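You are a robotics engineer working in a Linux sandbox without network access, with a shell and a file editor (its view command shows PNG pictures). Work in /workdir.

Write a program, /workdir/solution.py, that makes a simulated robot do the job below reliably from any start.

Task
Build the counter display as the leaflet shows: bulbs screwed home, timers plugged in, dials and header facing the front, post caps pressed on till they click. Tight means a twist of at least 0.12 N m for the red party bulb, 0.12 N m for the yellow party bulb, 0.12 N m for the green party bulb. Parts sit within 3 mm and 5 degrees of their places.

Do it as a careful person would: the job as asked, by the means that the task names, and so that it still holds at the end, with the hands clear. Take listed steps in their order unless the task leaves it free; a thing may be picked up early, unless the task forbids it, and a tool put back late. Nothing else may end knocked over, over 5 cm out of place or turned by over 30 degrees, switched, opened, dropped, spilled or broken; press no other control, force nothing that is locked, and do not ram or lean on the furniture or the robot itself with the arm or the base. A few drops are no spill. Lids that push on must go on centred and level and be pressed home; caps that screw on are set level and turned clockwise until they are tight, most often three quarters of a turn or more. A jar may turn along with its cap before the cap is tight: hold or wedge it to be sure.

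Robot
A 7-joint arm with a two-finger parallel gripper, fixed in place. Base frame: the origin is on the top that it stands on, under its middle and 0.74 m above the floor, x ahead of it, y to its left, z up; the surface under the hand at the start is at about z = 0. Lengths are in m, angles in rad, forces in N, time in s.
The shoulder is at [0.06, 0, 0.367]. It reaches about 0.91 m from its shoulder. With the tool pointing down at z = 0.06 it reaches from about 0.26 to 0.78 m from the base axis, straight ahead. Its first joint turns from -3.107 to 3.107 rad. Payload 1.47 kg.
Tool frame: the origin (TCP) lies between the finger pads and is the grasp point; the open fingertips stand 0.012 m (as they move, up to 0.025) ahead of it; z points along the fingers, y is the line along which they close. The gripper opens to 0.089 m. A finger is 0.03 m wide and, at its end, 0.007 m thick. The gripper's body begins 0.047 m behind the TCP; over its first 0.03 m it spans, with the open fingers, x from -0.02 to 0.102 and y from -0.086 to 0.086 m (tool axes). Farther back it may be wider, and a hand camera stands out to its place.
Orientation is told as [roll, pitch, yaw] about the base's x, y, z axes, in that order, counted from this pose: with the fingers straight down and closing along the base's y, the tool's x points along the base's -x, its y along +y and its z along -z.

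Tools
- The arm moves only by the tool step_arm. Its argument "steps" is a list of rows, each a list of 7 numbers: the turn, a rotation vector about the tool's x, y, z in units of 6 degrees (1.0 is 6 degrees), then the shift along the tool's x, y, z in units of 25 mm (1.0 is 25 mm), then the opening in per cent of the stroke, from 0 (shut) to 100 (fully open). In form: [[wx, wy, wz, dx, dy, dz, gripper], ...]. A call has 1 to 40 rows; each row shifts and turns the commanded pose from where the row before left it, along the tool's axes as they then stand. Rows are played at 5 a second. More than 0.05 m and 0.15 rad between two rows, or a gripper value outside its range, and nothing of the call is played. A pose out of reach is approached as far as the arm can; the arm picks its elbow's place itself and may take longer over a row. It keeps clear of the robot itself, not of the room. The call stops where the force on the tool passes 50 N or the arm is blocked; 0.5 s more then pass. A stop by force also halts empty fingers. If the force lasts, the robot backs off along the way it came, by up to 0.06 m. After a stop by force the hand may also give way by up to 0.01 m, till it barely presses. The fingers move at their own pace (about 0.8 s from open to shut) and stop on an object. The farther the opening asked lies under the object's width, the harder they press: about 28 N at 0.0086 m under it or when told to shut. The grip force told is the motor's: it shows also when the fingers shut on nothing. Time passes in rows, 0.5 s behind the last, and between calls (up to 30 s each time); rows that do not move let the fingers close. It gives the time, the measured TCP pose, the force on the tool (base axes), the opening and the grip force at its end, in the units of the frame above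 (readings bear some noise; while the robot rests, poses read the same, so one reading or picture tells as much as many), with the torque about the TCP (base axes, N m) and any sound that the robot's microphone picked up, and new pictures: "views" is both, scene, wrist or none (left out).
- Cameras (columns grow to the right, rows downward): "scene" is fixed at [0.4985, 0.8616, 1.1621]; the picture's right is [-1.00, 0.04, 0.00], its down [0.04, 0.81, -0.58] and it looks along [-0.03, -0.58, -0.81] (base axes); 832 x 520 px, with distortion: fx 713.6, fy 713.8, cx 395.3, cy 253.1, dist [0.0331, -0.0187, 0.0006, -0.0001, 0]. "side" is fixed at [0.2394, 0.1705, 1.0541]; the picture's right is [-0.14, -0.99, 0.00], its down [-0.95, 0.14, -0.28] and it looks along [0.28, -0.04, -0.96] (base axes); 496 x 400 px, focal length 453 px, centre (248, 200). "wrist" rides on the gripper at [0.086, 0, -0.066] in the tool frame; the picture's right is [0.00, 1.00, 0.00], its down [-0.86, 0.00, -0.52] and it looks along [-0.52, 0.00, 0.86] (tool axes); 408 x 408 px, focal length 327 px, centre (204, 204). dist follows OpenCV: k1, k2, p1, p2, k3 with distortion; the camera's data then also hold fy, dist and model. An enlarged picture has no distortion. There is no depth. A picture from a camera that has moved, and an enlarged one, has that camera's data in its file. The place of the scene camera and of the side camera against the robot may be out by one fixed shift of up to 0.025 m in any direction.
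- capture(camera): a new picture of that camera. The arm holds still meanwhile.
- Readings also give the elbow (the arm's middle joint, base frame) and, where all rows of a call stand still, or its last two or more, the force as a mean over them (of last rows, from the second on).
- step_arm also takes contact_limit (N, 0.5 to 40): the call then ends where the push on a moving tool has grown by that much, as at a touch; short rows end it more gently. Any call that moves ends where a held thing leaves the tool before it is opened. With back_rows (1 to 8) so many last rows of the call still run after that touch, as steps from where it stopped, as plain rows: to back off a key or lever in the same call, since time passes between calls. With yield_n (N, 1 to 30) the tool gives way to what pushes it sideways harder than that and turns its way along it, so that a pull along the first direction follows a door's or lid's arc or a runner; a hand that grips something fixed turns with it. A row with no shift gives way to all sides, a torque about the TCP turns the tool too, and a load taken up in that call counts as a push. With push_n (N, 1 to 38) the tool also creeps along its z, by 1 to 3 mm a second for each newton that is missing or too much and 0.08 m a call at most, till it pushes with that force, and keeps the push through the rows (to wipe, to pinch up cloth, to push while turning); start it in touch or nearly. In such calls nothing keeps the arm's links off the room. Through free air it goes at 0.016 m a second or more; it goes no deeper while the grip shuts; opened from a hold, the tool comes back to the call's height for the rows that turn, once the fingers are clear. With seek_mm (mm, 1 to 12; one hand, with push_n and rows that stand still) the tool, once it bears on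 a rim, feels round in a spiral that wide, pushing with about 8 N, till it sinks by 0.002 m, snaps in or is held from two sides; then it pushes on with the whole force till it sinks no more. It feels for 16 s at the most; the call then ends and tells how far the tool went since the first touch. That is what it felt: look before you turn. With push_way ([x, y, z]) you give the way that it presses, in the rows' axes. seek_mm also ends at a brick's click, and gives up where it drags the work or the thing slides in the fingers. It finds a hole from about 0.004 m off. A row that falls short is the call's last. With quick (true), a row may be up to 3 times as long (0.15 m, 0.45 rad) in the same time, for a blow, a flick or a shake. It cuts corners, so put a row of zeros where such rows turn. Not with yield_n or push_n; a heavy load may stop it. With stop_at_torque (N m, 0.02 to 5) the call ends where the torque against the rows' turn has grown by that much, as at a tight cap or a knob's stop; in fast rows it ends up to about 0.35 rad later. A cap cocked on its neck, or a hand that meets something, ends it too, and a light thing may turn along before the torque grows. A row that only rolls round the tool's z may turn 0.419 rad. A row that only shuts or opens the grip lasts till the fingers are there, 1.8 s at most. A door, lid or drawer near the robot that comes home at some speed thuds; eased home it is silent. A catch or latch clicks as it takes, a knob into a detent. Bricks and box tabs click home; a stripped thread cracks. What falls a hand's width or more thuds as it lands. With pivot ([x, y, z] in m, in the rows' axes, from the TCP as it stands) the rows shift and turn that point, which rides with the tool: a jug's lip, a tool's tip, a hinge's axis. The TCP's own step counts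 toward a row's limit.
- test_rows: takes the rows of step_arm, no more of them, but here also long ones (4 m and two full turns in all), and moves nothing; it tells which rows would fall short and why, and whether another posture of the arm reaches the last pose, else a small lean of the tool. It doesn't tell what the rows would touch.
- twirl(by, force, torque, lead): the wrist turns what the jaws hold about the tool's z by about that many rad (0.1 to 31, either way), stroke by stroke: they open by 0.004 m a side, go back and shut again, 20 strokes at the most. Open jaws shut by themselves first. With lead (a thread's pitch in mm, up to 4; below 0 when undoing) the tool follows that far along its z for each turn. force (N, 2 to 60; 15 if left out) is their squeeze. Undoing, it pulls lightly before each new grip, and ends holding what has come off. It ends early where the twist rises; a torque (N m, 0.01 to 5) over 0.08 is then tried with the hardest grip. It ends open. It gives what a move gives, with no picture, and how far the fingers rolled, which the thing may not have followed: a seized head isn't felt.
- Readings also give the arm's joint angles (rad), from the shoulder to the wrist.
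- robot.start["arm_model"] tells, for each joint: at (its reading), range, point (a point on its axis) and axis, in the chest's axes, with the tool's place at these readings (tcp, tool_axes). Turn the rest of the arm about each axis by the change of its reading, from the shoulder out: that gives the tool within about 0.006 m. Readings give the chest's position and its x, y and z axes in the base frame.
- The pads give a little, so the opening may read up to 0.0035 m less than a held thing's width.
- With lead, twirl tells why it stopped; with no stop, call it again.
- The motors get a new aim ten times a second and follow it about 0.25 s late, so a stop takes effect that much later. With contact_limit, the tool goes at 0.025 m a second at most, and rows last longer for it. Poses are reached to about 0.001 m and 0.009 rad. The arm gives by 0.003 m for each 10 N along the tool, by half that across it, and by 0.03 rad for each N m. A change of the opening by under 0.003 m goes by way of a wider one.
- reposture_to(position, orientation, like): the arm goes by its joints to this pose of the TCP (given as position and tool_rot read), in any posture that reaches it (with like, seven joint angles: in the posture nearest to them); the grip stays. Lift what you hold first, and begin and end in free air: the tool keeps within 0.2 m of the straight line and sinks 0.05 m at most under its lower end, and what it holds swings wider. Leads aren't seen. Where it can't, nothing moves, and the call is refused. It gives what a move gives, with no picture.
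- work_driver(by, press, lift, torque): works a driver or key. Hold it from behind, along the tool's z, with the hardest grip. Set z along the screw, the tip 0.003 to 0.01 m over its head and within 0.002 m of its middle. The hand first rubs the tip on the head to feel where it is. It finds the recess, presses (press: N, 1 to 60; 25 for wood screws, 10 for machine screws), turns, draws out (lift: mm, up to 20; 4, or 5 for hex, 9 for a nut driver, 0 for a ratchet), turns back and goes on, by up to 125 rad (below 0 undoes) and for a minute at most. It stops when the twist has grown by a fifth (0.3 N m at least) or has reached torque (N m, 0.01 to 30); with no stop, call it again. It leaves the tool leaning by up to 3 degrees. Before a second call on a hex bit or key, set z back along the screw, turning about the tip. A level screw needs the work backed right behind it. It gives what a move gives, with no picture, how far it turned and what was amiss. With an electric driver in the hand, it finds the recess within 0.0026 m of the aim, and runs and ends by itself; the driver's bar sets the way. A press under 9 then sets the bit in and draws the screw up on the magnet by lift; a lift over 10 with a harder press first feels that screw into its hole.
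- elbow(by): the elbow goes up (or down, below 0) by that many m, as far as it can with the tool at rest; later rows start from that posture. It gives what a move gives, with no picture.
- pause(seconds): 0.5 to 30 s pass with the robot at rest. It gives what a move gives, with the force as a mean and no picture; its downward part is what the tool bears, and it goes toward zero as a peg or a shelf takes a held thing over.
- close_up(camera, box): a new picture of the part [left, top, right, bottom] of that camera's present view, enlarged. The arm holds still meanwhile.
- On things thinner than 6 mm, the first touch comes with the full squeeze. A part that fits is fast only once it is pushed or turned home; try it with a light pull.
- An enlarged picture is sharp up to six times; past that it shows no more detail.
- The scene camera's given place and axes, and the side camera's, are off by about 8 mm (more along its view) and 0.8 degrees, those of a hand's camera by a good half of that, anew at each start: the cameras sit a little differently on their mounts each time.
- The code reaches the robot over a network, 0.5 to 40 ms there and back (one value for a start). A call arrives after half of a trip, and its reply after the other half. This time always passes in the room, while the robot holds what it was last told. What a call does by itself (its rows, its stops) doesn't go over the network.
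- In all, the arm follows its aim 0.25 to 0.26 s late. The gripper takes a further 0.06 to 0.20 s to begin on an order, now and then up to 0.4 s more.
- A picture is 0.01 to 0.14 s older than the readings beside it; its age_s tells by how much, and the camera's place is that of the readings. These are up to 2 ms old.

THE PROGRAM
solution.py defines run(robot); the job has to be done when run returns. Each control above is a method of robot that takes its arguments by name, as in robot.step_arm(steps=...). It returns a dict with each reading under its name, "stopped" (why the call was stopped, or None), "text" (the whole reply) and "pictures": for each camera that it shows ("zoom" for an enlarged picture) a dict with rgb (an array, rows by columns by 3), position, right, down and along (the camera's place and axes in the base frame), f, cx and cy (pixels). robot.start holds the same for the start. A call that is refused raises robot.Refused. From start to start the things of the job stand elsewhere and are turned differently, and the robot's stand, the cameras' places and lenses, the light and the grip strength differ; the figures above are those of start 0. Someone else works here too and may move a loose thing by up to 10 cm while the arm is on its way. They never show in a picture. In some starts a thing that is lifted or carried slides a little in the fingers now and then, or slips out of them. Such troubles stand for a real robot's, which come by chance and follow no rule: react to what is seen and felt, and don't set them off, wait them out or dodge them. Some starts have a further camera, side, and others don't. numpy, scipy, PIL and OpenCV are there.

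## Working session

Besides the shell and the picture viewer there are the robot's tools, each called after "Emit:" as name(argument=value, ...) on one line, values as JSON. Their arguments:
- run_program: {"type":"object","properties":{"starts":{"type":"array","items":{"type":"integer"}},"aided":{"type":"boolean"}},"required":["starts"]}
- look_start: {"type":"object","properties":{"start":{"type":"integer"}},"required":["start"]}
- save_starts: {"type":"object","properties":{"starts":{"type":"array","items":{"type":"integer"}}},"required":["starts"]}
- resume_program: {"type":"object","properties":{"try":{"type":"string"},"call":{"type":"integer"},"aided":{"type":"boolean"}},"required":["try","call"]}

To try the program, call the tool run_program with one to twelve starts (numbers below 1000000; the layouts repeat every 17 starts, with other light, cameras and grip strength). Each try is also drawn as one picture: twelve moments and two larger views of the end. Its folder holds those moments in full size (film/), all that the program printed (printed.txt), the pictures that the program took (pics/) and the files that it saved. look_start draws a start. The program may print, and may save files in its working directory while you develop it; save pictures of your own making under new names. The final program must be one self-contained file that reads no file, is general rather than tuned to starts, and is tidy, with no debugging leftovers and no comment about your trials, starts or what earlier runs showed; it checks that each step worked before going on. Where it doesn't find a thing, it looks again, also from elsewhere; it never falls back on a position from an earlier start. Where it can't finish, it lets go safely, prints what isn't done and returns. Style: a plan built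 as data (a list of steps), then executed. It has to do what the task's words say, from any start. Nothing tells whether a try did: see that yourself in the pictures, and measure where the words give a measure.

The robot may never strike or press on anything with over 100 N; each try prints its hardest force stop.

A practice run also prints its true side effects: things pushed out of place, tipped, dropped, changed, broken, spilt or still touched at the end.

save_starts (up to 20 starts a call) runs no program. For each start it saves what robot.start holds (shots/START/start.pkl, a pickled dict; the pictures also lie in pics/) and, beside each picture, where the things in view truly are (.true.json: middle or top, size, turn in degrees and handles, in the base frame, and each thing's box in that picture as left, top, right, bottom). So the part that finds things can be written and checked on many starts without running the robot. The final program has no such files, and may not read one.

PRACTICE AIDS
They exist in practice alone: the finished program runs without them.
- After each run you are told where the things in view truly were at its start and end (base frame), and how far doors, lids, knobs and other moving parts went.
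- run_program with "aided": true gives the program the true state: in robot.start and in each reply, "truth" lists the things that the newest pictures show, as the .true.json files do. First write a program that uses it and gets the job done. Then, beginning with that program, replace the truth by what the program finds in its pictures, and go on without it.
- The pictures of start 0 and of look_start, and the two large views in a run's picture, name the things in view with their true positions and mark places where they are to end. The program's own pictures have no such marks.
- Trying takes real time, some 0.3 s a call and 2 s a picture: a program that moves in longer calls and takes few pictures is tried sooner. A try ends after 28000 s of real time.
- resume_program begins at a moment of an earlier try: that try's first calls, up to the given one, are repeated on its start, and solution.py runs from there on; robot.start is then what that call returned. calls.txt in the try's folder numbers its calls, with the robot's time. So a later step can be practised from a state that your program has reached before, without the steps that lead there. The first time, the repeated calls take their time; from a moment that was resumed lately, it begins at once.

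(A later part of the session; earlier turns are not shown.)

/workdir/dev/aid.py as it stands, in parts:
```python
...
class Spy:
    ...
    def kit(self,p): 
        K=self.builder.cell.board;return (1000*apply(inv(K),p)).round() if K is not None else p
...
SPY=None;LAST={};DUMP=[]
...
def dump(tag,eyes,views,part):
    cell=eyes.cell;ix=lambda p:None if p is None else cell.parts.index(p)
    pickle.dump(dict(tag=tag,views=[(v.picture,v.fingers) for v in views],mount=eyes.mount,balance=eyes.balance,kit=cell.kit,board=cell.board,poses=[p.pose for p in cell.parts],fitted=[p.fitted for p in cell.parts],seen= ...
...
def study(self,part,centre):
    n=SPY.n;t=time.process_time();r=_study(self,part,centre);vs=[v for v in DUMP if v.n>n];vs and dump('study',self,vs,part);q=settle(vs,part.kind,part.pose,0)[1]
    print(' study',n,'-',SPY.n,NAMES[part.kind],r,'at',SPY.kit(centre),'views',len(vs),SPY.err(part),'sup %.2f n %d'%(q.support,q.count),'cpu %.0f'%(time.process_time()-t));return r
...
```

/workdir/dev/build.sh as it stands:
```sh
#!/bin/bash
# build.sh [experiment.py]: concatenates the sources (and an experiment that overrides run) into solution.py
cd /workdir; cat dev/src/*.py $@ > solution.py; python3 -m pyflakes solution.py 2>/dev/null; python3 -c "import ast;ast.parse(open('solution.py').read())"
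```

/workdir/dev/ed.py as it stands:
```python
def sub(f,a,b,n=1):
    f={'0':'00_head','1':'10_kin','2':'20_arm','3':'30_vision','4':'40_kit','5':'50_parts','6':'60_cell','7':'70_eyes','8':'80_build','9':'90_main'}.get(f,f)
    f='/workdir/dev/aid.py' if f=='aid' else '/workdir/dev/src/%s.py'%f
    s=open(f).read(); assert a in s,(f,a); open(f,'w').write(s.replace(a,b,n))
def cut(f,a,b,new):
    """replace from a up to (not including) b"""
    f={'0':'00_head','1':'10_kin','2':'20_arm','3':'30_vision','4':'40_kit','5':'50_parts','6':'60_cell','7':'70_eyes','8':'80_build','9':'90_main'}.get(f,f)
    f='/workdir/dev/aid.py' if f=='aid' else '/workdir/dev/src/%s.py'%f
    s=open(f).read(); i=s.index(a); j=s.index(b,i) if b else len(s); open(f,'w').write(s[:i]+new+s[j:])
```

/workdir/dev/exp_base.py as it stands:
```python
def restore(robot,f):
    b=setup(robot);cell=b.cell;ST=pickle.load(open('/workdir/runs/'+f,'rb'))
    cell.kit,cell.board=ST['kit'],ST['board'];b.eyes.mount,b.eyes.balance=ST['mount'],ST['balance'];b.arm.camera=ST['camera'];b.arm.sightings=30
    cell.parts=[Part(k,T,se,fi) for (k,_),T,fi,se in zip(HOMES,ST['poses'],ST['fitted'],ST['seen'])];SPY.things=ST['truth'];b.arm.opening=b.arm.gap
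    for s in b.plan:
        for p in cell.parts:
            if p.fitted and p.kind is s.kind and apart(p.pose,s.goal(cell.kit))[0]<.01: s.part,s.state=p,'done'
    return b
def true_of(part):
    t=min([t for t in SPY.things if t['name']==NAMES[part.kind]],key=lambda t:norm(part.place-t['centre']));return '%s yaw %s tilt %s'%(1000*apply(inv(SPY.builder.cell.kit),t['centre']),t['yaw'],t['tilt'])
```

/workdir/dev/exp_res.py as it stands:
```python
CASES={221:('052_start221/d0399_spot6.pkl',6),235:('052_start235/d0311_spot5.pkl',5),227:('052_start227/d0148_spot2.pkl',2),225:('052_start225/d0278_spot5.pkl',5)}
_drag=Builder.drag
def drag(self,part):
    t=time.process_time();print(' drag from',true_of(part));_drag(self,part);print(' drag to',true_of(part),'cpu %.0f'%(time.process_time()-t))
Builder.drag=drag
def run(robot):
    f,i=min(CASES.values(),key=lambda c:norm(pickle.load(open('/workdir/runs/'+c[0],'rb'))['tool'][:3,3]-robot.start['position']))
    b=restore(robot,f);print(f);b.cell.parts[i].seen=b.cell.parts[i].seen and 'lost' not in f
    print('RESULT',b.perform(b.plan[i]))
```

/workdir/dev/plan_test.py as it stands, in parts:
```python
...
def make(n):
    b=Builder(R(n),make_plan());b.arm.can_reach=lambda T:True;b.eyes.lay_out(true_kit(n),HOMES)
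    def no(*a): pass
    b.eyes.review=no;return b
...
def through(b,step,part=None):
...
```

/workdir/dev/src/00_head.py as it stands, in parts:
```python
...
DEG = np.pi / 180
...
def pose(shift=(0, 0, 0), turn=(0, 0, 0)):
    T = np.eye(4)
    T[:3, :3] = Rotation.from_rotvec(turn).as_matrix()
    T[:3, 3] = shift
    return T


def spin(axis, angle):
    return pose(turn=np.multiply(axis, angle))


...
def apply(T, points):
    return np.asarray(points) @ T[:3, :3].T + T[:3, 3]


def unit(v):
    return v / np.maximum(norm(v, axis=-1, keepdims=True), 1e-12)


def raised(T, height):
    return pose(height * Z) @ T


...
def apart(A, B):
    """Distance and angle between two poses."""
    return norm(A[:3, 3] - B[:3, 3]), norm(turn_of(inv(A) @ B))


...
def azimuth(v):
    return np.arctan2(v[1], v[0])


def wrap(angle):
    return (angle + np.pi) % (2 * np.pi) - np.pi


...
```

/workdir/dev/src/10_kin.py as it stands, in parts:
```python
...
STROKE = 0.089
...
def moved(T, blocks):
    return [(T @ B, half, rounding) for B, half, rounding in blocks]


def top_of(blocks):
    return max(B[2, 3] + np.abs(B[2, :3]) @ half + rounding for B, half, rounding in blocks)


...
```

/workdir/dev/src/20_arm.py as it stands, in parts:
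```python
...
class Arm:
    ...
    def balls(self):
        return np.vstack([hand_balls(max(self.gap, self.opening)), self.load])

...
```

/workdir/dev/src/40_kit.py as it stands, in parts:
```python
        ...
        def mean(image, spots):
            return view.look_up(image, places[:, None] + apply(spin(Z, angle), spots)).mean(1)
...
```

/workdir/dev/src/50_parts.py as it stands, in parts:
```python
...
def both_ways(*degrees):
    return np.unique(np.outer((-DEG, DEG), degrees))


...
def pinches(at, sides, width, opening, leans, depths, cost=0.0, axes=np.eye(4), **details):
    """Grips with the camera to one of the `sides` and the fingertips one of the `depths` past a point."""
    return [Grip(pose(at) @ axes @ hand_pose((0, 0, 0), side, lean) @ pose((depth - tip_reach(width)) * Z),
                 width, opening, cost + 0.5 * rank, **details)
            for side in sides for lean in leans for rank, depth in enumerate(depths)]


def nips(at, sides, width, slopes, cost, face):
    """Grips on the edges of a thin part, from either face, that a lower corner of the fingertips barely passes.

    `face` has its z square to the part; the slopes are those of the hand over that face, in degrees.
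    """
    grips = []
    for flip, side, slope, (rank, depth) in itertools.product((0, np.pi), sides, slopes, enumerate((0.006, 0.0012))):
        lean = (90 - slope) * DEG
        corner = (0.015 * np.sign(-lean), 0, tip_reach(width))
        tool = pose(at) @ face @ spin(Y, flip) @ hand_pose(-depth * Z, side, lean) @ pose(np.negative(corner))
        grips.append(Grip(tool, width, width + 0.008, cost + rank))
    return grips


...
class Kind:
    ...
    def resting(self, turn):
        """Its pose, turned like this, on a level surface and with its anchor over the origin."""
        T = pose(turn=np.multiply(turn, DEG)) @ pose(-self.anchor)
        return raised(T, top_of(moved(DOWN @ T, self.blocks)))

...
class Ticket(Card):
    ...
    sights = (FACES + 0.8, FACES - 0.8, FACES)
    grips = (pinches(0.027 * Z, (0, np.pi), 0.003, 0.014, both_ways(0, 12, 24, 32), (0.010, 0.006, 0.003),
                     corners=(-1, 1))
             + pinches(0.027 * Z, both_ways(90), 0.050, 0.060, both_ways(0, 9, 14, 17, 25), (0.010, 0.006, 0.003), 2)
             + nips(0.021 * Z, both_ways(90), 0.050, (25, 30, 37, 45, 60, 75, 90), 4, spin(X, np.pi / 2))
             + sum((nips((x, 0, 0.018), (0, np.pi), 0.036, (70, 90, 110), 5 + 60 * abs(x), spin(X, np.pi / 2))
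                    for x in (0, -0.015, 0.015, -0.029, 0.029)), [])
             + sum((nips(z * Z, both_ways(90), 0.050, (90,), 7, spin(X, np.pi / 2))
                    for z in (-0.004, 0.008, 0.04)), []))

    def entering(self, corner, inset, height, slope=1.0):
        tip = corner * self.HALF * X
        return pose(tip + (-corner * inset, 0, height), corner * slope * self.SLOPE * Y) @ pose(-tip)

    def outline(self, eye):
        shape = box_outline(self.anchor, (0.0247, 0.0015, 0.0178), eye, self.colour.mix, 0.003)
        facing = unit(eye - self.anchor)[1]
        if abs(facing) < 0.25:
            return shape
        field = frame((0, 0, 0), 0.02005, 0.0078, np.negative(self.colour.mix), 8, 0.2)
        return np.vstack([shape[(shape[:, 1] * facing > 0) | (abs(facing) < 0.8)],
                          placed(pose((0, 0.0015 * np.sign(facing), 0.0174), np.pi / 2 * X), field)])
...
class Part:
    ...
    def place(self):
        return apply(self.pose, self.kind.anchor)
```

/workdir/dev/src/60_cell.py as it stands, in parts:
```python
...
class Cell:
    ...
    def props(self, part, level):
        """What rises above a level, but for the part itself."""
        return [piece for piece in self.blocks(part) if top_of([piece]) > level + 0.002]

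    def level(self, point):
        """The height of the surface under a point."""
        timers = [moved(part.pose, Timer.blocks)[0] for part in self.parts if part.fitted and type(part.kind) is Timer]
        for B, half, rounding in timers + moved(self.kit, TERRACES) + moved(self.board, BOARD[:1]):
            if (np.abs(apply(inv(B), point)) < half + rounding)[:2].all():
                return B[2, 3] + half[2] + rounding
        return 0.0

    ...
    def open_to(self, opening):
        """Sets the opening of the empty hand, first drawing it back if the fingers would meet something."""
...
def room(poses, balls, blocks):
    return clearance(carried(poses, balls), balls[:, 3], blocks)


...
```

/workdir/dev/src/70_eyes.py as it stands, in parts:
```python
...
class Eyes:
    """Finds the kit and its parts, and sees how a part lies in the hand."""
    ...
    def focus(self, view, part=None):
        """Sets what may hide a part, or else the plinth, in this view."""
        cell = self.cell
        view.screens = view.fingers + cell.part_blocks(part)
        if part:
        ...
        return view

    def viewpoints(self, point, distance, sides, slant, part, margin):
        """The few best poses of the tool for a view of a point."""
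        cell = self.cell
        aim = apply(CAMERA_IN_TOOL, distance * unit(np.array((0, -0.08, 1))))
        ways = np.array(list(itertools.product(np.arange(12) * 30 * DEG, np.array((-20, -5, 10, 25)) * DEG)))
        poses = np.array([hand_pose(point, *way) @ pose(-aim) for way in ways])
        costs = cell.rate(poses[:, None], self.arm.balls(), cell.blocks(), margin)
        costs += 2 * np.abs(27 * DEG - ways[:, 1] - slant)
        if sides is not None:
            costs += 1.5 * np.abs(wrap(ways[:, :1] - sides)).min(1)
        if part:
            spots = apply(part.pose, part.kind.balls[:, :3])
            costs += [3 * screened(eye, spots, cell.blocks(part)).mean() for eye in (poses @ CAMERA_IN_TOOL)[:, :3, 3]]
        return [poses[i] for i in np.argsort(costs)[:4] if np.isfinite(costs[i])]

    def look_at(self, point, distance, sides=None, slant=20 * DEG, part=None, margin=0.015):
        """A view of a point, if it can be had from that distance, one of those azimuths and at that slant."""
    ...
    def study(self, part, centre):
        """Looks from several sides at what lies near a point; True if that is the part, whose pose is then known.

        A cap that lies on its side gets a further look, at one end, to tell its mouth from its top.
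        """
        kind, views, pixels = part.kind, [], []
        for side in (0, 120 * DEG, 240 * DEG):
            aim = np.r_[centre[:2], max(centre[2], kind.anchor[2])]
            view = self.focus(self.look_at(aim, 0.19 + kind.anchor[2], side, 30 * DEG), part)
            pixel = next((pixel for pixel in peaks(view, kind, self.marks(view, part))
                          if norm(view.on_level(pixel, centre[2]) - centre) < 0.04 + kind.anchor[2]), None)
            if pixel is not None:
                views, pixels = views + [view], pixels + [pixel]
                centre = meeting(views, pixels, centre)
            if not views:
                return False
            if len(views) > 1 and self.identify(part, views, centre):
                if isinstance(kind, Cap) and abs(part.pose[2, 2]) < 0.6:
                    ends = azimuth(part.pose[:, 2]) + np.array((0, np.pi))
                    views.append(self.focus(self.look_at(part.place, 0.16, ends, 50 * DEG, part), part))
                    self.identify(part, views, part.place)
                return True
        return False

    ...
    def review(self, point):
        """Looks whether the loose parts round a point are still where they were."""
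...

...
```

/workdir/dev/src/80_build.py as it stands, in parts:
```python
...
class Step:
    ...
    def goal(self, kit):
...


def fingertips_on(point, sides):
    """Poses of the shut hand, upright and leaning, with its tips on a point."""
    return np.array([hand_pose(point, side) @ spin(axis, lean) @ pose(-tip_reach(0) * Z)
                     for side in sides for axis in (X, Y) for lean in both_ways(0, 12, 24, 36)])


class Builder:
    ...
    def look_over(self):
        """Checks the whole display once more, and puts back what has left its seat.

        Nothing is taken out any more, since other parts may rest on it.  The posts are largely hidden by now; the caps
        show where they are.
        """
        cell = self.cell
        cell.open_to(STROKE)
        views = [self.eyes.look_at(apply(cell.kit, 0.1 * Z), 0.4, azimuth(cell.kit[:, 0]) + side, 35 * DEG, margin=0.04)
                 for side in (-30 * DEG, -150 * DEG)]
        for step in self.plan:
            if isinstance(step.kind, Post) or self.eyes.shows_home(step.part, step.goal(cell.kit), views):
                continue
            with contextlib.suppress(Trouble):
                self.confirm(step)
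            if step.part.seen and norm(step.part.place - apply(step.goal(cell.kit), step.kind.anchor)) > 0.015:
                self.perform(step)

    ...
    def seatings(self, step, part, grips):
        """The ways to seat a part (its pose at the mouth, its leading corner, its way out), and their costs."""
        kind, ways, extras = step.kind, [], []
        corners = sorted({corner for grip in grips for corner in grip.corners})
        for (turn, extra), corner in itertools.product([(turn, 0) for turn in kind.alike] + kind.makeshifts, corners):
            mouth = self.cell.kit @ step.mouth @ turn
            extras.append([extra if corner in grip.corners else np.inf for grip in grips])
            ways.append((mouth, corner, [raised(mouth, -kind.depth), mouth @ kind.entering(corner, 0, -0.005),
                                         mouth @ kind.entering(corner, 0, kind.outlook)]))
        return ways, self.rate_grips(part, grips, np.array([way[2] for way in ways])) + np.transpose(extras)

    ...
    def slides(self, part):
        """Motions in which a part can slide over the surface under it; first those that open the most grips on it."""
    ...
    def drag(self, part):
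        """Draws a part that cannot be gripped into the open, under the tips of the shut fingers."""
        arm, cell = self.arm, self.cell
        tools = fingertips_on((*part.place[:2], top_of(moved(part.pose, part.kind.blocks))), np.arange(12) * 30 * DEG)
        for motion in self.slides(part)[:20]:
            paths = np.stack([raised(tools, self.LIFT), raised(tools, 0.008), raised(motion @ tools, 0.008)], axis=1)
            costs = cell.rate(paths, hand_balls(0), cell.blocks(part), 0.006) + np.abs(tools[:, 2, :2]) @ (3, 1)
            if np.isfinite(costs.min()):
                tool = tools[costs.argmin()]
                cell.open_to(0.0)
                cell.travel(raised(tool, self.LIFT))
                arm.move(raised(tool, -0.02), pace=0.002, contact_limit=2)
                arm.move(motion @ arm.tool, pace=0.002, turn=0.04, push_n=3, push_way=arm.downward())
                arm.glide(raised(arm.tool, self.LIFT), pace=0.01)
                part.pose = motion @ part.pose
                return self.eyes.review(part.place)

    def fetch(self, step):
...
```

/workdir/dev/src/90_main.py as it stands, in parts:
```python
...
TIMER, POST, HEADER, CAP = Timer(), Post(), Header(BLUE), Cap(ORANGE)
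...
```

```bash
cd /workdir/dev; cat > /tmp/e.py <<'E'
import sys; sys.path.insert(0,'/workdir/dev')
from ed import *
sub('5','''def nips(at, sides, width, slopes, cost, face):''','''def nips(at, sides, width, slopes, cost, face, **details):''')
sub('5','''width + 0.008, cost + rank))''','''width + 0.008, cost + rank, **details))''')
sub('5','''                    for z in (-0.004, 0.008, 0.04)), []))
''','''                    for z in (-0.004, 0.008, 0.04)), [])
             + sum((nips(anchor, both_ways(90), 0.0616, (45, 60, 75, 90), 9, spin(X, np.pi / 2) @ spin(Z, diagonal),
                         corners=()) for diagonal in both_ways(35.8)), [])
             + pinches(0.009 * Z, both_ways(90), 0.050, 0.060, both_ways(15, 30, 45, 58), (0.008, 0), 4,
                       spin(X, np.pi), corners=()))
''')
sub('8','''        corners = sorted({corner for grip in grips for corner in grip.corners})''','''        corners = sorted({corner for grip in grips for corner in grip.corners or (0,)})''')
sub('8','''        tools = fingertips_on((*part.place[:2], top_of(moved(part.pose, part.kind.blocks))), np.arange(12) * 30 * DEG)
        for motion in self.slides(part)[:20]:
''','''        top = np.r_[part.place[:2], top_of(moved(part.pose, part.kind.blocks))]
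        for motion, ahead in itertools.product(self.slides(part)[:20], (0, 0.012)):
            tools = fingertips_on(top + ahead * unit(apply(motion, top) - top), np.arange(12) * 30 * DEG)
''')
sub('8','both_ways(0, 12, 24, 36)])','both_ways(0, 12, 24, 36, 48)])')
E
python /tmp/e.py; cd ..; bash dev/build.sh; cd dev; cat > plan_mc.py <<'E'
"""plan_mc.py STEP REST N x0 x1 y0 y1 LAYOUTS: random lying poses; prints those without a way"""
from plan_test import *
def fake(b):
    no=lambda *a,**k:True
    b.cell.open_to=b.cell.travel=b.arm.move=b.arm.glide=no
def recover(b,step,p):
    log=[]
    for k in range(3):
        step.part=p;T=p.pose;r=through(b,step)[0];log+=r
        if 'FAIL' not in r: break
        log[-1]='DRAG %.0f %.0f'%tuple(np.multiply(apart(T@pose(p.kind.anchor),p.pose@pose(p.kind.anchor)),(1000,1/DEG)))
    else: log.append('FAIL')
    return log
if __name__=='__main__':
 i,ri,N=map(int,sys.argv[1:4]);x0,x1,y0,y1=np.array(sys.argv[4:8],float)/1000
 for n in map(int,sys.argv[8:]):
    rng=np.random.default_rng(n);b=make(n);fake(b);plan=b.plan;t0=time.time()
    for s,p in zip(plan[:i],b.cell.parts): p.pose=s.goal(b.cell.kit);p.fitted=True;s.state='done'
    step=plan[i];p=b.cell.parts[i];keep=[q.pose for q in b.cell.parts];bad=[];lens=[];drags=diag=0
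    for k in range(N):
        for q,T in zip(b.cell.parts,keep): q.pose=T
        while True:
            x,y,a=rng.uniform(x0,x1),rng.uniform(y0,y1),rng.uniform(0,360);at=apply(b.cell.kit,(x,y,0));lev=b.cell.level(at)
            rest=step.kind.rests[ri][1] if ri>=0 else step.kind.resting({-1:(0,180,0),-2:(0,90,0)}[ri])
            p.pose=raised(b.cell.kit@pose((x,y,0),a*DEG*Z),lev)@rest
            if room(p.pose[None],p.kind.balls,b.cell.props(p,lev))[0]>0: break
        r=recover(b,step,p);lens.append(len(r));drags+='DRAG' in str(r);diag+='w61' in str(r)
        if 'FAIL' in r or 'LOOP' in r: bad.append('(%d,%d,%d° %s)'%(1000*x,1000*y,a%180,'/'.join(s[5:] if 'DRAG' in s else s[:1] for s in r[:-1])))
    print('layout',n,'bad',len(bad),'of',N,*bad,'moves %.1f'%np.mean(lens),'drags',drags,'diag',diag,'%.0fs'%(time.time()-t0),flush=True)
E
export OMP_NUM_THREADS=1; (timeout 200 python plan_mc.py 6 1 20 -180 100 -85 85 0 2 3 > /tmp/a.txt 2>&1 &  timeout 200 python plan_mc.py 6 1 20 -180 100 -85 85 6 7 14 > /tmp/b.txt 2>&1; wait); cat /tmp/a.txt /tmp/b.txt
```

```text
Traceback (most recent call last):
  File "/workdir/dev/plan_mc.py", line 2, in <module>
    from plan_test import *
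  File "/workdir/dev/plan_test.py", line 1, in <module>
    from util import *
  File "/workdir/dev/util.py", line 2, in <module>
    from solution import *
  File "/workdir/solution.py", line 1028, in <module>
    class Ticket(Card):
  File "/workdir/solution.py", line 1053, in Ticket
    + sum((nips(anchor, both_ways(90), 0.0616, (45, 60, 75, 90), 9, spin(X, np.pi / 2) @ spin(Z, diagonal),
      ~~~^^^^^^^^^^^^^^^^^^^^^^^^^^^^^^^^^^^^^^^^^^^^^^^^^^^^^^^^^^^^^^^^^^^^^^^^^^^^^^^^^^^^^^^^^^^^^^^^^^
  File "/workdir/solution.py", line 1053, in <genexpr>
    + sum((nips(anchor, both_ways(90), 0.0616, (45, 60, 75, 90), 9, spin(X, np.pi / 2) @ spin(Z, diagonal),
                ^^^^^^
NameError: name 'anchor' is not defined
Traceback (most recent call last):
  File "/workdir/dev/plan_mc.py", line 2, in <module>
    from plan_test import *
  File "/workdir/dev/plan_test.py", line 1, in <module>
    from util import *
  File "/workdir/dev/util.py", line 2, in <module>
    from solution import *
  File "/workdir/solution.py", line 1028, in <module>
    class Ticket(Card):
  File "/workdir/solution.py", line 1053, in Ticket
    + sum((nips(anchor, both_ways(90), 0.0616, (45, 60, 75, 90), 9, spin(X, np.pi / 2) @ spin(Z, diagonal),
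      ~~~^^^^^^^^^^^^^^^^^^^^^^^^^^^^^^^^^^^^^^^^^^^^^^^^^^^^^^^^^^^^^^^^^^^^^^^^^^^^^^^^^^^^^^^^^^^^^^^^^^
  File "/workdir/solution.py", line 1053, in <genexpr>
    + sum((nips(anchor, both_ways(90), 0.0616, (45, 60, 75, 90), 9, spin(X, np.pi / 2) @ spin(Z, diagonal),
                ^^^^^^
NameError: name 'anchor' is not defined
```

```bash
cd /workdir/dev; sed -i 's/sum((nips(anchor, both_ways(90), 0.0616, (45, 60, 75, 90), 9, spin(X, np.pi \/ 2) @ spin(Z, diagonal),/sum((nips(0.018 * Z, FACES, 0.0616, (45, 60, 75, 90), 9, spin(X, np.pi \/ 2) @ spin(Z, diagonal),/' src/50_parts.py; bash build.sh; export OMP_NUM_THREADS=1; (timeout 200 python plan_mc.py 6 1 20 -180 100 -85 85 0 2 3 > /tmp/a.txt 2>&1 &  timeout 200 python plan_mc.py 6 1 20 -180 100 -85 85 6 7 14 > /tmp/b.txt 2>&1; wait); cat /tmp/a.txt /tmp/b.txt | tail -20
```

```text
layout 0 bad 0 of 20 moves 1.9 drags 0 diag 1 28s
layout 2 bad 2 of 20 (34,-15,70° 6 35/6 0/6 35) (25,-39,4° 15 0/15 0/6 0) moves 3.1 drags 3 diag 0 73s
layout 3 bad 0 of 20 moves 1.9 drags 3 diag 0 33s
layout 6 bad 1 of 20 (-62,-28,16° 6 0/6 0/6 0) moves 2.1 drags 4 diag 1 36s
layout 7 bad 2 of 20 (-48,-33,100° 6 0/6 35/6 0) (-171,-81,90° 0 0/0 0/0 0) moves 3.1 drags 4 diag 0 73s
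layout 14 bad 3 of 20 (32,-28,109° 0 0/0 0/0 0) (22,-39,165° 0 0/0 0/0 0) (-152,-82,51° 0 0/0 0/0 0) moves 3.2 drags 6 diag 0 68s
```

```bash
cd /workdir/dev; export OMP_NUM_THREADS=1; (timeout 100 python plan_mc.py 6 -1 8 -280 100 -85 85 0 2 3 > /tmp/a.txt 2>&1 &  timeout 100 python plan_mc.py 6 -2 8 -280 100 -85 85 0 2 3 > /tmp/b.txt 2>&1; wait); cat /tmp/a.txt /tmp/b.txt | tail -20; cd ..; bash dev/build.sh dev/aid.py dev/exp_base.py dev/exp_res.py
```

```text
layout 0 bad 3 of 8 (-37,-39,14° 6 0/6 0/6 0) (-49,39,15° 30 35/30 35/60 35) (-213,61,14° 60 0/30 0/15 0) moves 3.1 drags 8 diag 0 29s
layout 2 bad 2 of 8 (-208,-75,98° 60 35/60 35/60 35) (-85,66,99° 60 35/6 35/60 35) moves 3.0 drags 7 diag 0 28s
layout 3 bad 3 of 8 (-236,-18,6° 30 0/6 0/6 0) (-15,-35,0° 15 0/6 0/6 0) (89,-34,113° 30 35/30 35/6 35) moves 2.6 drags 5 diag 0 25s
```

Emit:
resume_program(try="052_start221", call=399, aided=true)

```text
start 221: the program ran to its end; ended at 844 s after 84 calls; force stops 0; side effects: none; picture: runs/058_start221/film.png
truly, at the start (base frame, m): grooved post middle [0.694, 0.289, 0.098], turned -135.0 degrees; grooved post middle [0.764, 0.218, 0.098], turned -135.0 degrees; header board middle [0.786, 0.296, 0.074], turned -45.0 degrees; red price ticket middle [0.697, 0.173, 0.027], turned -135.0 degrees; yellow price ticket middle [0.747, 0.123, 0.027], turned -135.0 degrees; green price ticket middle [0.648, 0.222, 0.027], turned -135.0 degrees; post cap middle [0.63, 0.332, 0.018], turned -135.0 degrees; post cap middle [0.581, 0.282, 0.018], turned -135.0 degrees; red party bulb middle [0.372, -0.223, 0.048], turned -34.0 degrees; yellow party bulb middle [0.255, -0.078, 0.048], turned -135.0 degrees; green party bulb middle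 [0.319, -0.142, 0.048], turned -135.0 degrees; dial timer middle [0.199, -0.185, 0.04], turned -135.0 degrees; dial timer middle [0.291, -0.276, 0.04], turned -135.0 degrees; display plinth middle [0.443, 0.081, 0.04], turned -135.0 degrees; display kit board middle [0.492, 0.031, 0.019], turned -135.0 degrees; display leaflet middle [0.698, -0.151, 0.133], turned -135.0 degrees
truly, at the end (base frame, m): grooved post middle [0.694, 0.289, 0.098], turned -135.0 degrees; grooved post middle [0.765, 0.219, 0.098], turned -135.0 degrees; header board middle [0.786, 0.296, 0.074], turned -45.0 degrees; red price ticket middle [0.447, 0.178, 0.053], turned 44.0 degrees; yellow price ticket middle [0.395, 0.126, 0.053], turned -135.0 degrees; green price ticket middle [0.648, 0.222, 0.027], turned -135.0 degrees; post cap middle [0.63, 0.332, 0.018], turned -135.0 degrees; post cap middle [0.581, 0.282, 0.018], turned -135.0 degrees; red party bulb middle [0.496, 0.127, 0.083], turned 30.0 degrees; yellow party bulb middle [0.445, 0.076, 0.083], turned -102.0 degrees; green party bulb middle [0.395, 0.026, 0.083], turned -141.0 degrees; dial timer middle [0.322, -0.009, 0.066], turned -135.0 degrees; dial timer middle [0.532, 0.201, 0.066], turned -135.0 degrees; display plinth middle [0.442, 0.08, 0.04], turned -135.0 degrees; display kit board middle [0.492, 0.031, 0.019], turned -135.0 degrees; display leaflet middle [0.698, -0.151, 0.133], turned -135.0 degrees
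052_start221/d0399_spot6.pkl
== slot in the yellow ticket call 0 t=0
 spot 2 yellow price ticket True err [ 0.6  0.6 -0.5] yaw 0 tilt 90.0/90 sup 0.82 n 50
 drag from [-26.1 -31.5  37. ] yaw -161.0 tilt 90
  ~moved 7 step_arm t=704 yellow price ticket [-27. -30.  37.] -> [ -2. -40.  37.] yaw -161.0 -130.0 tilt 90 tcp [  1. -48.  62.]
 spot 13 yellow price ticket True err [-0.1  0.2 -0.4] yaw 0 tilt 90.0/90 sup 1.00 n 71
 drag to [ -2.8 -40.7  37. ] yaw -130.0 tilt 90 cpu 2
slot in the yellow ticket: there is no way to take hold of it
 choose 15  lean 15 seat 105 roll 0 w 50 stopover [ 57. 165.  10.] tilt 89
 spot 19 yellow price ticket False err [-0.1  0.2 -0.4] yaw 0 tilt 90.0/90 sup 0.95 n 18
 spot 19 yellow price ticket False err [-0.1  0.2 -0.4] yaw 0 tilt 90.0/90 sup 0.95 n 18
 find 19 yellow price ticket False err [-0.1  0.2 -0.4] yaw 0 tilt 90.0/90 cpu 0.1
 spot 23 yellow price ticket True err [ 0.2  0.2 -0.5] yaw 0 tilt 90.0/90 sup 0.98 n 60
 choose 25  lean 15 seat 105 roll 0 w 50 stopover [ 57. 165.  10.] tilt 89
 spot 29 yellow price ticket False err [ 0.2  0.2 -0.5] yaw 0 tilt 90.0/90 sup 1.00 n 20
  ~moved 34 step_arm t=745 yellow price ticket [  1. -41.  36.] -> [ -7. -41.  37.] yaw -130.0 -130.0 tilt 90 tcp [ -1. -30.  65.]
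 spot 39 yellow price ticket True err [-1.3 -1.3 -0.5] yaw 0 tilt 90.0/90 sup 0.89 n 34
slot in the yellow ticket: the fingers did not close on the part
 choose 41  lean 0 seat 90 roll 0 w 50 stopover [ 57. 165.  10.] tilt 89
 spot 45 yellow price ticket True err [-1.1 -0.4 -0.2] yaw -1 tilt 90.0/90 sup 0.83 n 60
 hold 54 foot shift [ 0.4 -0.1 -0.3] turn [0.  0.5 0. ] err [ 0.1 -1.1  0.9] yaw 0 tilt 90.4/90 sup 0.94 n 160
  touch 57 foot [ 56.  163.9  10.8] goal [ 56.8 164.1   0.5] F [ 2.1  0.6 -0.1] M [ 1.4 -1.4 -0. ] 
 choose 61  lean 60 seat 30 roll 0 w 50 
 spot 65 yellow price ticket True err [ 1.  -0.6 -0.5] yaw 0 tilt 90.0/90 sup 0.86 n 62
 hold 74 foot shift [-0.7 -0.1 -0.4] turn [-0.1 -1.   0.1] err [-0.9 -0.7  0.3] yaw 1 tilt 1.2/0 sup 0.82 n 110
  plinth [-0.5  0.1] sup 0.81 n 59
  touch 77 foot [  0.1 -66.1  42.5] goal [ -0.  -66.   37.2] F [0.5 0.8 0.1] M [3.5 0.7 1. ] 
 sunk 79 9.4 of 9.2
  ~moved 80 step_arm t=840 yellow price ticket [  2. -64.  53.] -> [  2. -66.  53.] yaw -135.0 -135.0 tilt 0 tcp [  3. -87.  68.]
 confirm 84 True views 1 0.74 err [-1.7  0.2  2.2] yaw -1 tilt 0.7/0 true off [ 1.8 -0.3 -0. ] sup 0.90 n 62
RESULT True
```

Emit:
resume_program(try="052_start235", call=311, aided=true)

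```text
start 235: the program ran to its end; ended at 545 s after 8 calls; force stops 0; side effects: none; picture: runs/059_start235/film.png
truly, at the start (base frame, m): grooved post middle [0.286, 0.345, 0.098], turned -90.0 degrees; grooved post middle [0.386, 0.345, 0.098], turned -90.0 degrees; header board middle [0.346, 0.415, 0.074], turned 0.0 degrees; red price ticket middle [0.371, 0.265, 0.027], turned -90.0 degrees; yellow price ticket middle [0.441, 0.265, 0.027], turned -90.0 degrees; green price ticket middle [0.301, 0.265, 0.027], turned -90.0 degrees; post cap middle [0.231, 0.336, 0.018], turned -117.0 degrees; post cap middle [0.211, 0.26, 0.018], turned -90.0 degrees; red party bulb middle [0.432, -0.241, 0.048], turned 42.0 degrees; yellow party bulb middle [0.236, -0.225, 0.048], turned -90.0 degrees; green party bulb middle [0.312, -0.244, 0.048], turned 47.0 degrees; dial timer middle [0.271, -0.34, 0.04], turned -90.0 degrees; dial timer middle [0.401, -0.34, 0.04], turned -90.0 degrees; display leaflet middle [0.596, 0.02, 0.133], turned -90.0 degrees; display kit board middle [0.326, 0.02, 0.019], turned -90.0 degrees; display plinth middle [0.256, 0.02, 0.04], turned -90.0 degrees
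truly, at the end (base frame, m): grooved post middle [0.286, 0.345, 0.098], turned -90.0 degrees; grooved post middle [0.386, 0.345, 0.098], turned -90.0 degrees; header board middle [0.346, 0.415, 0.074], turned 0.0 degrees; red price ticket middle [0.144, 0.192, 0.007], turned 0.0 degrees; yellow price ticket middle [0.441, 0.265, 0.027], turned -90.0 degrees; green price ticket middle [0.301, 0.265, 0.027], turned -90.0 degrees; post cap middle [0.231, 0.336, 0.018], turned -117.0 degrees; post cap middle [0.211, 0.26, 0.018], turned -90.0 degrees; red party bulb middle [0.259, 0.092, 0.083], turned -124.0 degrees; yellow party bulb middle [0.259, 0.02, 0.083], turned -41.0 degrees; green party bulb middle [0.258, -0.052, 0.083], turned 66.0 degrees; dial timer middle [0.231, -0.127, 0.067], turned -90.0 degrees; dial timer middle [0.233, 0.168, 0.066], turned -90.0 degrees; display plinth middle [0.254, 0.02, 0.04], turned -90.0 degrees; display kit board middle [0.326, 0.02, 0.019], turned -90.0 degrees; shipping label middle [0.243, 0.565, 0.075], turned -90.0 degrees
052_start235/d0311_spot5.pkl
== slot in the red ticket call 0 t=0
 spot 2 red price ticket True err [-0.5  0.5  0.8] yaw 0 tilt 90.1/90 sup 1.00 n 77
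 spot 4 red price ticket True err [-0.2  0.9  0.8] yaw 0 tilt 90.1/90 sup 0.70 n 43
 spot 4 post cap True err [-0.4  1.   0. ] yaw 2 tilt 0.0/0 sup 0.91 n 40
 drag from [-171.7 -113.5    7. ] yaw 0.0 tilt 90
 drag to [-171.7 -113.5    7. ] yaw 0.0 tilt 90 cpu 2
slot in the red ticket: there is no way to take hold of it
 spot 6 red price ticket True err [-0.5  0.8  0.8] yaw 0 tilt 90.1/90 sup 0.72 n 44
 spot 6 post cap True err [-0.9  1.   0. ] yaw 2 tilt 0.0/0 sup 0.89 n 39
 drag from [-171.7 -113.5    7. ] yaw 0.0 tilt 90
 drag to [-171.7 -113.5    7. ] yaw 0.0 tilt 90 cpu 2
slot in the red ticket: there is no way to take hold of it
 spot 8 red price ticket True err [-0.3  0.7  0.8] yaw -1 tilt 90.1/90 sup 0.72 n 44
 spot 8 post cap True err [-0.8  0.9  0. ] yaw 2 tilt 0.0/0 sup 0.93 n 41
 drag from [-171.7 -113.5    7. ] yaw 0.0 tilt 90
 drag to [-171.7 -113.5    7. ] yaw 0.0 tilt 90 cpu 2
slot in the red ticket: there is no way to take hold of it
RESULT False
```

Emit:
resume_program(try="052_start225", call=278, aided=true)

```text
start 225: the program ran to its end; ended at 536 s after 33 calls; force stops 0; side effects: none; picture: runs/060_start225/film.png
truly, at the start (base frame, m): grooved post middle [0.286, 0.445, 0.098], turned -90.0 degrees; grooved post middle [0.386, 0.445, 0.098], turned -90.0 degrees; header board middle [0.346, 0.515, 0.074], turned 0.0 degrees; red price ticket middle [0.371, 0.365, 0.027], turned -90.0 degrees; yellow price ticket middle [0.441, 0.365, 0.027], turned -90.0 degrees; green price ticket middle [0.301, 0.365, 0.027], turned -90.0 degrees; post cap middle [0.218, 0.443, 0.018], turned 75.0 degrees; post cap middle [0.22, 0.342, 0.018], turned -111.0 degrees; red party bulb middle [0.416, -0.125, 0.048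], turned -90.0 degrees; yellow party bulb middle [0.236, -0.125, 0.048], turned -90.0 degrees; green party bulb middle [0.326, -0.125, 0.048], turned -90.0 degrees; dial timer middle [0.271, -0.24, 0.04], turned -90.0 degrees; dial timer middle [0.39, -0.213, 0.036], turned 171.0 degrees; display leaflet middle [0.597, 0.118, 0.133], turned -90.0 degrees; display kit board middle [0.326, 0.12, 0.019], turned -90.0 degrees; display plinth middle [0.256, 0.12, 0.04], turned -90.0 degrees
truly, at the end (base frame, m): grooved post middle [0.286, 0.445, 0.098], turned -90.0 degrees; grooved post middle [0.386, 0.445, 0.098], turned -90.0 degrees; header board middle [0.346, 0.515, 0.074], turned 0.0 degrees; red price ticket middle [0.203, 0.18, 0.043], turned 87.0 degrees; yellow price ticket middle [0.441, 0.365, 0.027], turned -90.0 degrees; green price ticket middle [0.301, 0.365, 0.027], turned -90.0 degrees; post cap middle [0.218, 0.443, 0.018], turned 75.0 degrees; post cap middle [0.22, 0.342, 0.018], turned -111.0 degrees; red party bulb middle [0.26, 0.192, 0.083], turned -26.0 degrees; yellow party bulb middle [0.261, 0.12, 0.083], turned -25.0 degrees; green party bulb middle [0.261, 0.048, 0.083], turned -57.0 degrees; dial timer middle [0.233, 0.268, 0.066], turned -90.0 degrees; dial timer middle [0.234, -0.028, 0.066], turned -90.0 degrees; display plinth middle [0.256, 0.12, 0.04], turned -90.0 degrees; display kit board middle [0.326, 0.12, 0.019], turned -90.0 degrees; display leaflet middle [0.597, 0.118, 0.133], turned -90.0 degrees
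052_start225/d0278_spot5.pkl
== slot in the red ticket call 0 t=0
 spot 2 red price ticket True err [0.7 0.2 0.6] yaw -1 tilt 179.7/180 sup 0.88 n 51
 drag from [-50.4 -36.8  53. ] yaw 87.0 tilt 180
  ~moved 7 step_arm t=494 red price ticket [-50. -36.  53.] -> [-60. -53.  43.] yaw 87.0 87.0 tilt 109 tcp [-75. -50.  86.]
 spot 12 red price ticket True err [-10.1  10.   10.6] yaw 0 tilt 179.7/109 sup 0.55 n 32
 drag to [-60.4 -53.8  43. ] yaw 87.0 tilt 109 cpu 3
slot in the red ticket: there is no way to take hold of it
 spot 14 red price ticket True err [-2.1  9.8 10.6] yaw 0 tilt 179.7/109 sup 0.64 n 37
slot in the red ticket: there is no way to take hold of it
 spot 16 red price ticket True err [ 1.7 10.1 10.6] yaw 0 tilt 179.7/109 sup 0.60 n 35
 drag from [-60.4 -53.8  43. ] yaw 87.0 tilt 109
 spot 27 red price ticket False err [-11.3  17.6  10.6] yaw 0 tilt 179.7/109 sup 0.19 n 17
 spot 27 red price ticket False err [-11.3  17.6  10.6] yaw 0 tilt 179.7/109 sup 0.19 n 17
 study 27 - 30 red price ticket False at [-59. -54.  35.] views 1 err [-11.3  17.6  10.6] yaw 0 tilt 179.7/109 sup 0.00 n 0 cpu 0
 find 27 red price ticket False err [-11.3  17.6  10.6] yaw 0 tilt 179.7/109 cpu 0.6
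 spot 33 red price ticket True err [-8.2 10.8 10.6] yaw 0 tilt 179.7/109 sup 0.53 n 31
 drag to [-60.4 -53.8  43. ] yaw 87.0 tilt 109 cpu 4
slot in the red ticket: there is no way to take hold of it
RESULT False
```

```bash
cd /workdir/dev; cat > /tmp/e.py <<'E'
import sys; sys.path.insert(0,'/workdir/dev')
from ed import *
sub('8','''                part.pose = motion @ part.pose
                return self.eyes.review(part.place)
''','''                cell.open_to(STROKE)
                part.pose, part.seen = motion @ part.pose, False
                self.eyes.study(part, part.place)
                return
''')
sub('7','''            spots = apply(part.pose, part.kind.balls[:, :3])
''','''            spots = apply(part.pose, part.kind.balls[:, :3]) + point - part.place
''')
sub('7','''        kind, views, pixels = part.kind, [], []
        for side in (0, 120 * DEG, 240 * DEG):
            aim = np.r_[centre[:2], max(centre[2], kind.anchor[2])]
            view = self.focus(self.look_at(aim, 0.19 + kind.anchor[2], side, 30 * DEG), part)
''','''        kind, views, pixels, sides = part.kind, [], [], np.arange(12) * 30 * DEG
        for _ in range(3):
            aim = np.r_[centre[:2], max(centre[2], kind.anchor[2])]
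            view = self.focus(self.look_at(aim, 0.19 + kind.anchor[2], sides, 30 * DEG, part), part)
            sides = sides[np.abs(wrap(sides - azimuth(self.arm.tool[:, 0]))) > 75 * DEG]
''')
E
python /tmp/e.py; cd ..; cat > dev/exp_hdrop.py <<'E'
CHANCE={Bulb:0,Timer:.15,Ticket:.3,Post:0,Header:1,Cap:0}
class Done(Exception): pass
_retrace=Eyes.retrace
def retrace(self,part,haunts):
    _retrace(self,part,haunts)
    if part.kind is HEADER:
        self.cell.open_to(STROKE);self.arm.robot.capture(camera='scene')
        v=self.look_at(np.r_[part.place[:2],.04],.45,None,15*DEG,margin=.05);dump('first',self,[v],part)
        t=[t for t in SPY.things if t['name']=='header board'][0];vs=[];sides=np.arange(12)*30*DEG
        for _ in range(3):
            vs.append(self.look_at(np.array(t['centre']),.36,sides,30*DEG,margin=.05));sides=sides[np.abs(wrap(sides-azimuth(self.arm.tool[:,0])))>75*DEG]
        dump('fallen',self,vs,part);self.arm.robot.capture(camera='scene');raise Done(SPY.kit(t['centre']),t['yaw'],t['tilt'])
Eyes.retrace=retrace
def verdict(*a): return ''
E
bash dev/build.sh dev/aid.py dev/exp_drop2.py dev/exp_hdrop.py
```

```text
(no output)
```

Emit:
run_program(starts=[238,240,241,242,243,244,245,246,248,250,252,254], aided=true)

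```text
start 238: the program ran to its end; ended at 664 s after 417 calls; force stops 0; side effects: none; picture: runs/061_start238/film.png
truly, at the start (base frame, m): grooved post middle [0.694, 0.289, 0.098], turned -135.0 degrees; grooved post middle [0.764, 0.218, 0.098], turned -135.0 degrees; header board middle [0.786, 0.296, 0.074], turned -45.0 degrees; red price ticket middle [0.697, 0.172, 0.027], turned -135.0 degrees; yellow price ticket middle [0.747, 0.123, 0.027], turned -135.0 degrees; green price ticket middle [0.648, 0.222, 0.027], turned -135.0 degrees; post cap middle [0.63, 0.331, 0.018], turned -135.0 degrees; post cap middle [0.581, 0.282, 0.018], turned -135.0 degrees; red party bulb middle [0.372, -0.224, 0.048], turned -34.0 degrees; yellow party bulb middle [0.255, -0.079, 0.048], turned -135.0 degrees; green party bulb middle [0.319, -0.142, 0.048], turned -135.0 degrees; dial timer middle [0.199, -0.185, 0.04], turned -135.0 degrees; dial timer middle [0.291, -0.277, 0.04], turned -135.0 degrees; display leaflet middle [0.698, -0.152, 0.133], turned -135.0 degrees; display kit board middle [0.492, 0.031, 0.019], turned -135.0 degrees; display plinth middle [0.443, 0.081, 0.04], turned -135.0 degrees
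truly, at the end (base frame, m): grooved post middle [0.574, 0.119, 0.124], turned -135.0 degrees; grooved post middle [0.404, -0.05, 0.124], turned 45.0 degrees; header board middle [0.684, 0.06, 0.016], turned -136.0 degrees; red price ticket middle [0.447, 0.178, 0.053], turned -135.0 degrees; yellow price ticket middle [0.396, 0.128, 0.053], turned -135.0 degrees; green price ticket middle [0.345, 0.077, 0.053], turned -135.0 degrees; post cap middle [0.63, 0.332, 0.018], turned -135.0 degrees; post cap middle [0.581, 0.282, 0.018], turned -135.0 degrees; red party bulb middle [0.497, 0.128, 0.083], turned 11.0 degrees; yellow party bulb middle [0.446, 0.077, 0.083], turned -101.0 degrees; green party bulb middle [0.395, 0.027, 0.083], turned -102.0 degrees; dial timer middle [0.322, -0.008, 0.066], turned -135.0 degrees; dial timer middle [0.533, 0.202, 0.066], turned -135.0 degrees; display leaflet middle [0.698, -0.152, 0.133], turned -135.0 degrees; display kit board middle [0.492, 0.031, 0.019], turned -135.0 degrees; display plinth middle [0.442, 0.081, 0.04], turned -135.0 degrees
                                                                                                                                                                                                                                                                                                                                                                                                                                                                                                                                                                                                                                                                                                                                                                                                                                                                                                                                                                                                                                                                                                                                                                                                                                                                                                                                         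                                                                                                                                                                                                                                                                                                                                                                                                                                                                                                                                                                                                                                                                                                                                                                                                                                                                                                                                                                                                                                                                                  NOT DONE ['slide in the header', 'press on the left cap', 'press on the right cap'] ['Done(array([-156.,  185.,   16.]), -136.0, 90)'] calls 417 real 525 cpu 61 pics 71

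start 240: the program ran to its end; ended at 651 s after 387 calls; force stops 0; side effects: none; picture: runs/061_start240/film.png
truly, at the start (base frame, m): grooved post middle [0.286, 0.445, 0.098], turned -90.0 degrees; grooved post middle [0.386, 0.445, 0.098], turned -90.0 degrees; header board middle [0.346, 0.515, 0.074], turned 0.0 degrees; red price ticket middle [0.371, 0.365, 0.027], turned -90.0 degrees; yellow price ticket middle [0.441, 0.365, 0.027], turned -90.0 degrees; green price ticket middle [0.301, 0.365, 0.027], turned -90.0 degrees; post cap middle [0.211, 0.43, 0.018], turned -90.0 degrees; post cap middle [0.206, 0.375, 0.018], turned 6.0 degrees; red party bulb middle [0.425, -0.144, 0.048], turned -33.0 degrees; yellow party bulb middle [0.236, -0.125, 0.048], turned -90.0 degrees; green party bulb middle [0.326, -0.125, 0.048], turned -90.0 degrees; dial timer middle [0.271, -0.24, 0.04], turned -90.0 degrees; dial timer middle [0.395, -0.255, 0.04], turned -45.0 degrees; display leaflet middle [0.596, 0.12, 0.133], turned -90.0 degrees; display kit board middle [0.326, 0.12, 0.019], turned -90.0 degrees; display plinth middle [0.256, 0.12, 0.04], turned -90.0 degrees
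truly, at the end (base frame, m): grooved post middle [0.32, 0.24, 0.124], turned -90.0 degrees; grooved post middle [0.321, 0.001, 0.124], turned 90.0 degrees; header board middle [0.39, 0.355, 0.024], turned -13.0 degrees; red price ticket middle [0.189, 0.192, 0.053], turned -90.0 degrees; yellow price ticket middle [0.189, 0.12, 0.053], turned -90.0 degrees; green price ticket middle [0.188, 0.048, 0.053], turned -90.0 degrees; post cap middle [0.211, 0.43, 0.018], turned -90.0 degrees; post cap middle [0.206, 0.375, 0.018], turned 6.0 degrees; red party bulb middle [0.259, 0.193, 0.083], turned 49.0 degrees; yellow party bulb middle [0.259, 0.121, 0.083], turned -28.0 degrees; green party bulb middle [0.26, 0.049, 0.083], turned -69.0 degrees; dial timer middle [0.233, -0.027, 0.066], turned -90.0 degrees; dial timer middle [0.232, 0.269, 0.066], turned -90.0 degrees; shipping label middle [0.243, 0.665, 0.075], turned -90.0 degrees; label feeder middle [0.269, 0.665, 0.038], turned -90.0 degrees; display plinth middle [0.254, 0.121, 0.04], turned -90.0 degrees
                                                                                                                                                                                                                                                                                                                                                                                                                                                                                                                                                                                                                                                                                                                                                                                                                                                                                                                                                                                                                                                                                                                                                                                                                                                                                                                                                                    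                                                                                                                                                                                                                                                                                                                                                                                                                                                                                                                                                                                                                                                                                                                                                                                                                                                                                                                                                                                                                                                        NOT DONE ['slide in the header', 'press on the left cap', 'press on the right cap'] ['Done(array([-234.,  134.,   24.]), -13.0, 96)'] calls 387 real 501 cpu 56 pics 65

start 241: the program ran to its end; ended at 996 s after 555 calls; force stops 0; side effects: none; picture: runs/061_start241/film.png
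truly, at the start (base frame, m): grooved post middle [0.286, 0.645, 0.098], turned -90.0 degrees; grooved post middle [0.386, 0.645, 0.098], turned -90.0 degrees; header board middle [0.346, 0.715, 0.074], turned 0.0 degrees; red price ticket middle [0.371, 0.565, 0.027], turned -90.0 degrees; yellow price ticket middle [0.441, 0.565, 0.027], turned -90.0 degrees; green price ticket middle [0.301, 0.565, 0.027], turned -90.0 degrees; post cap middle [0.211, 0.63, 0.018], turned -90.0 degrees; post cap middle [0.211, 0.56, 0.018], turned -90.0 degrees; red party bulb middle [0.436, 0.068, 0.048], turned 159.0 degrees; yellow party bulb middle [0.236, 0.08, 0.048], turned -89.0 degrees; green party bulb middle [0.326, 0.075, 0.048], turned -90.0 degrees; dial timer middle [0.254, 0.032, 0.035], turned 126.0 degrees; dial timer middle [0.398, -0.031, 0.04], turned 12.0 degrees; display plinth middle [0.256, 0.32, 0.04], turned -90.0 degrees; display kit board middle [0.326, 0.32, 0.019], turned -90.0 degrees
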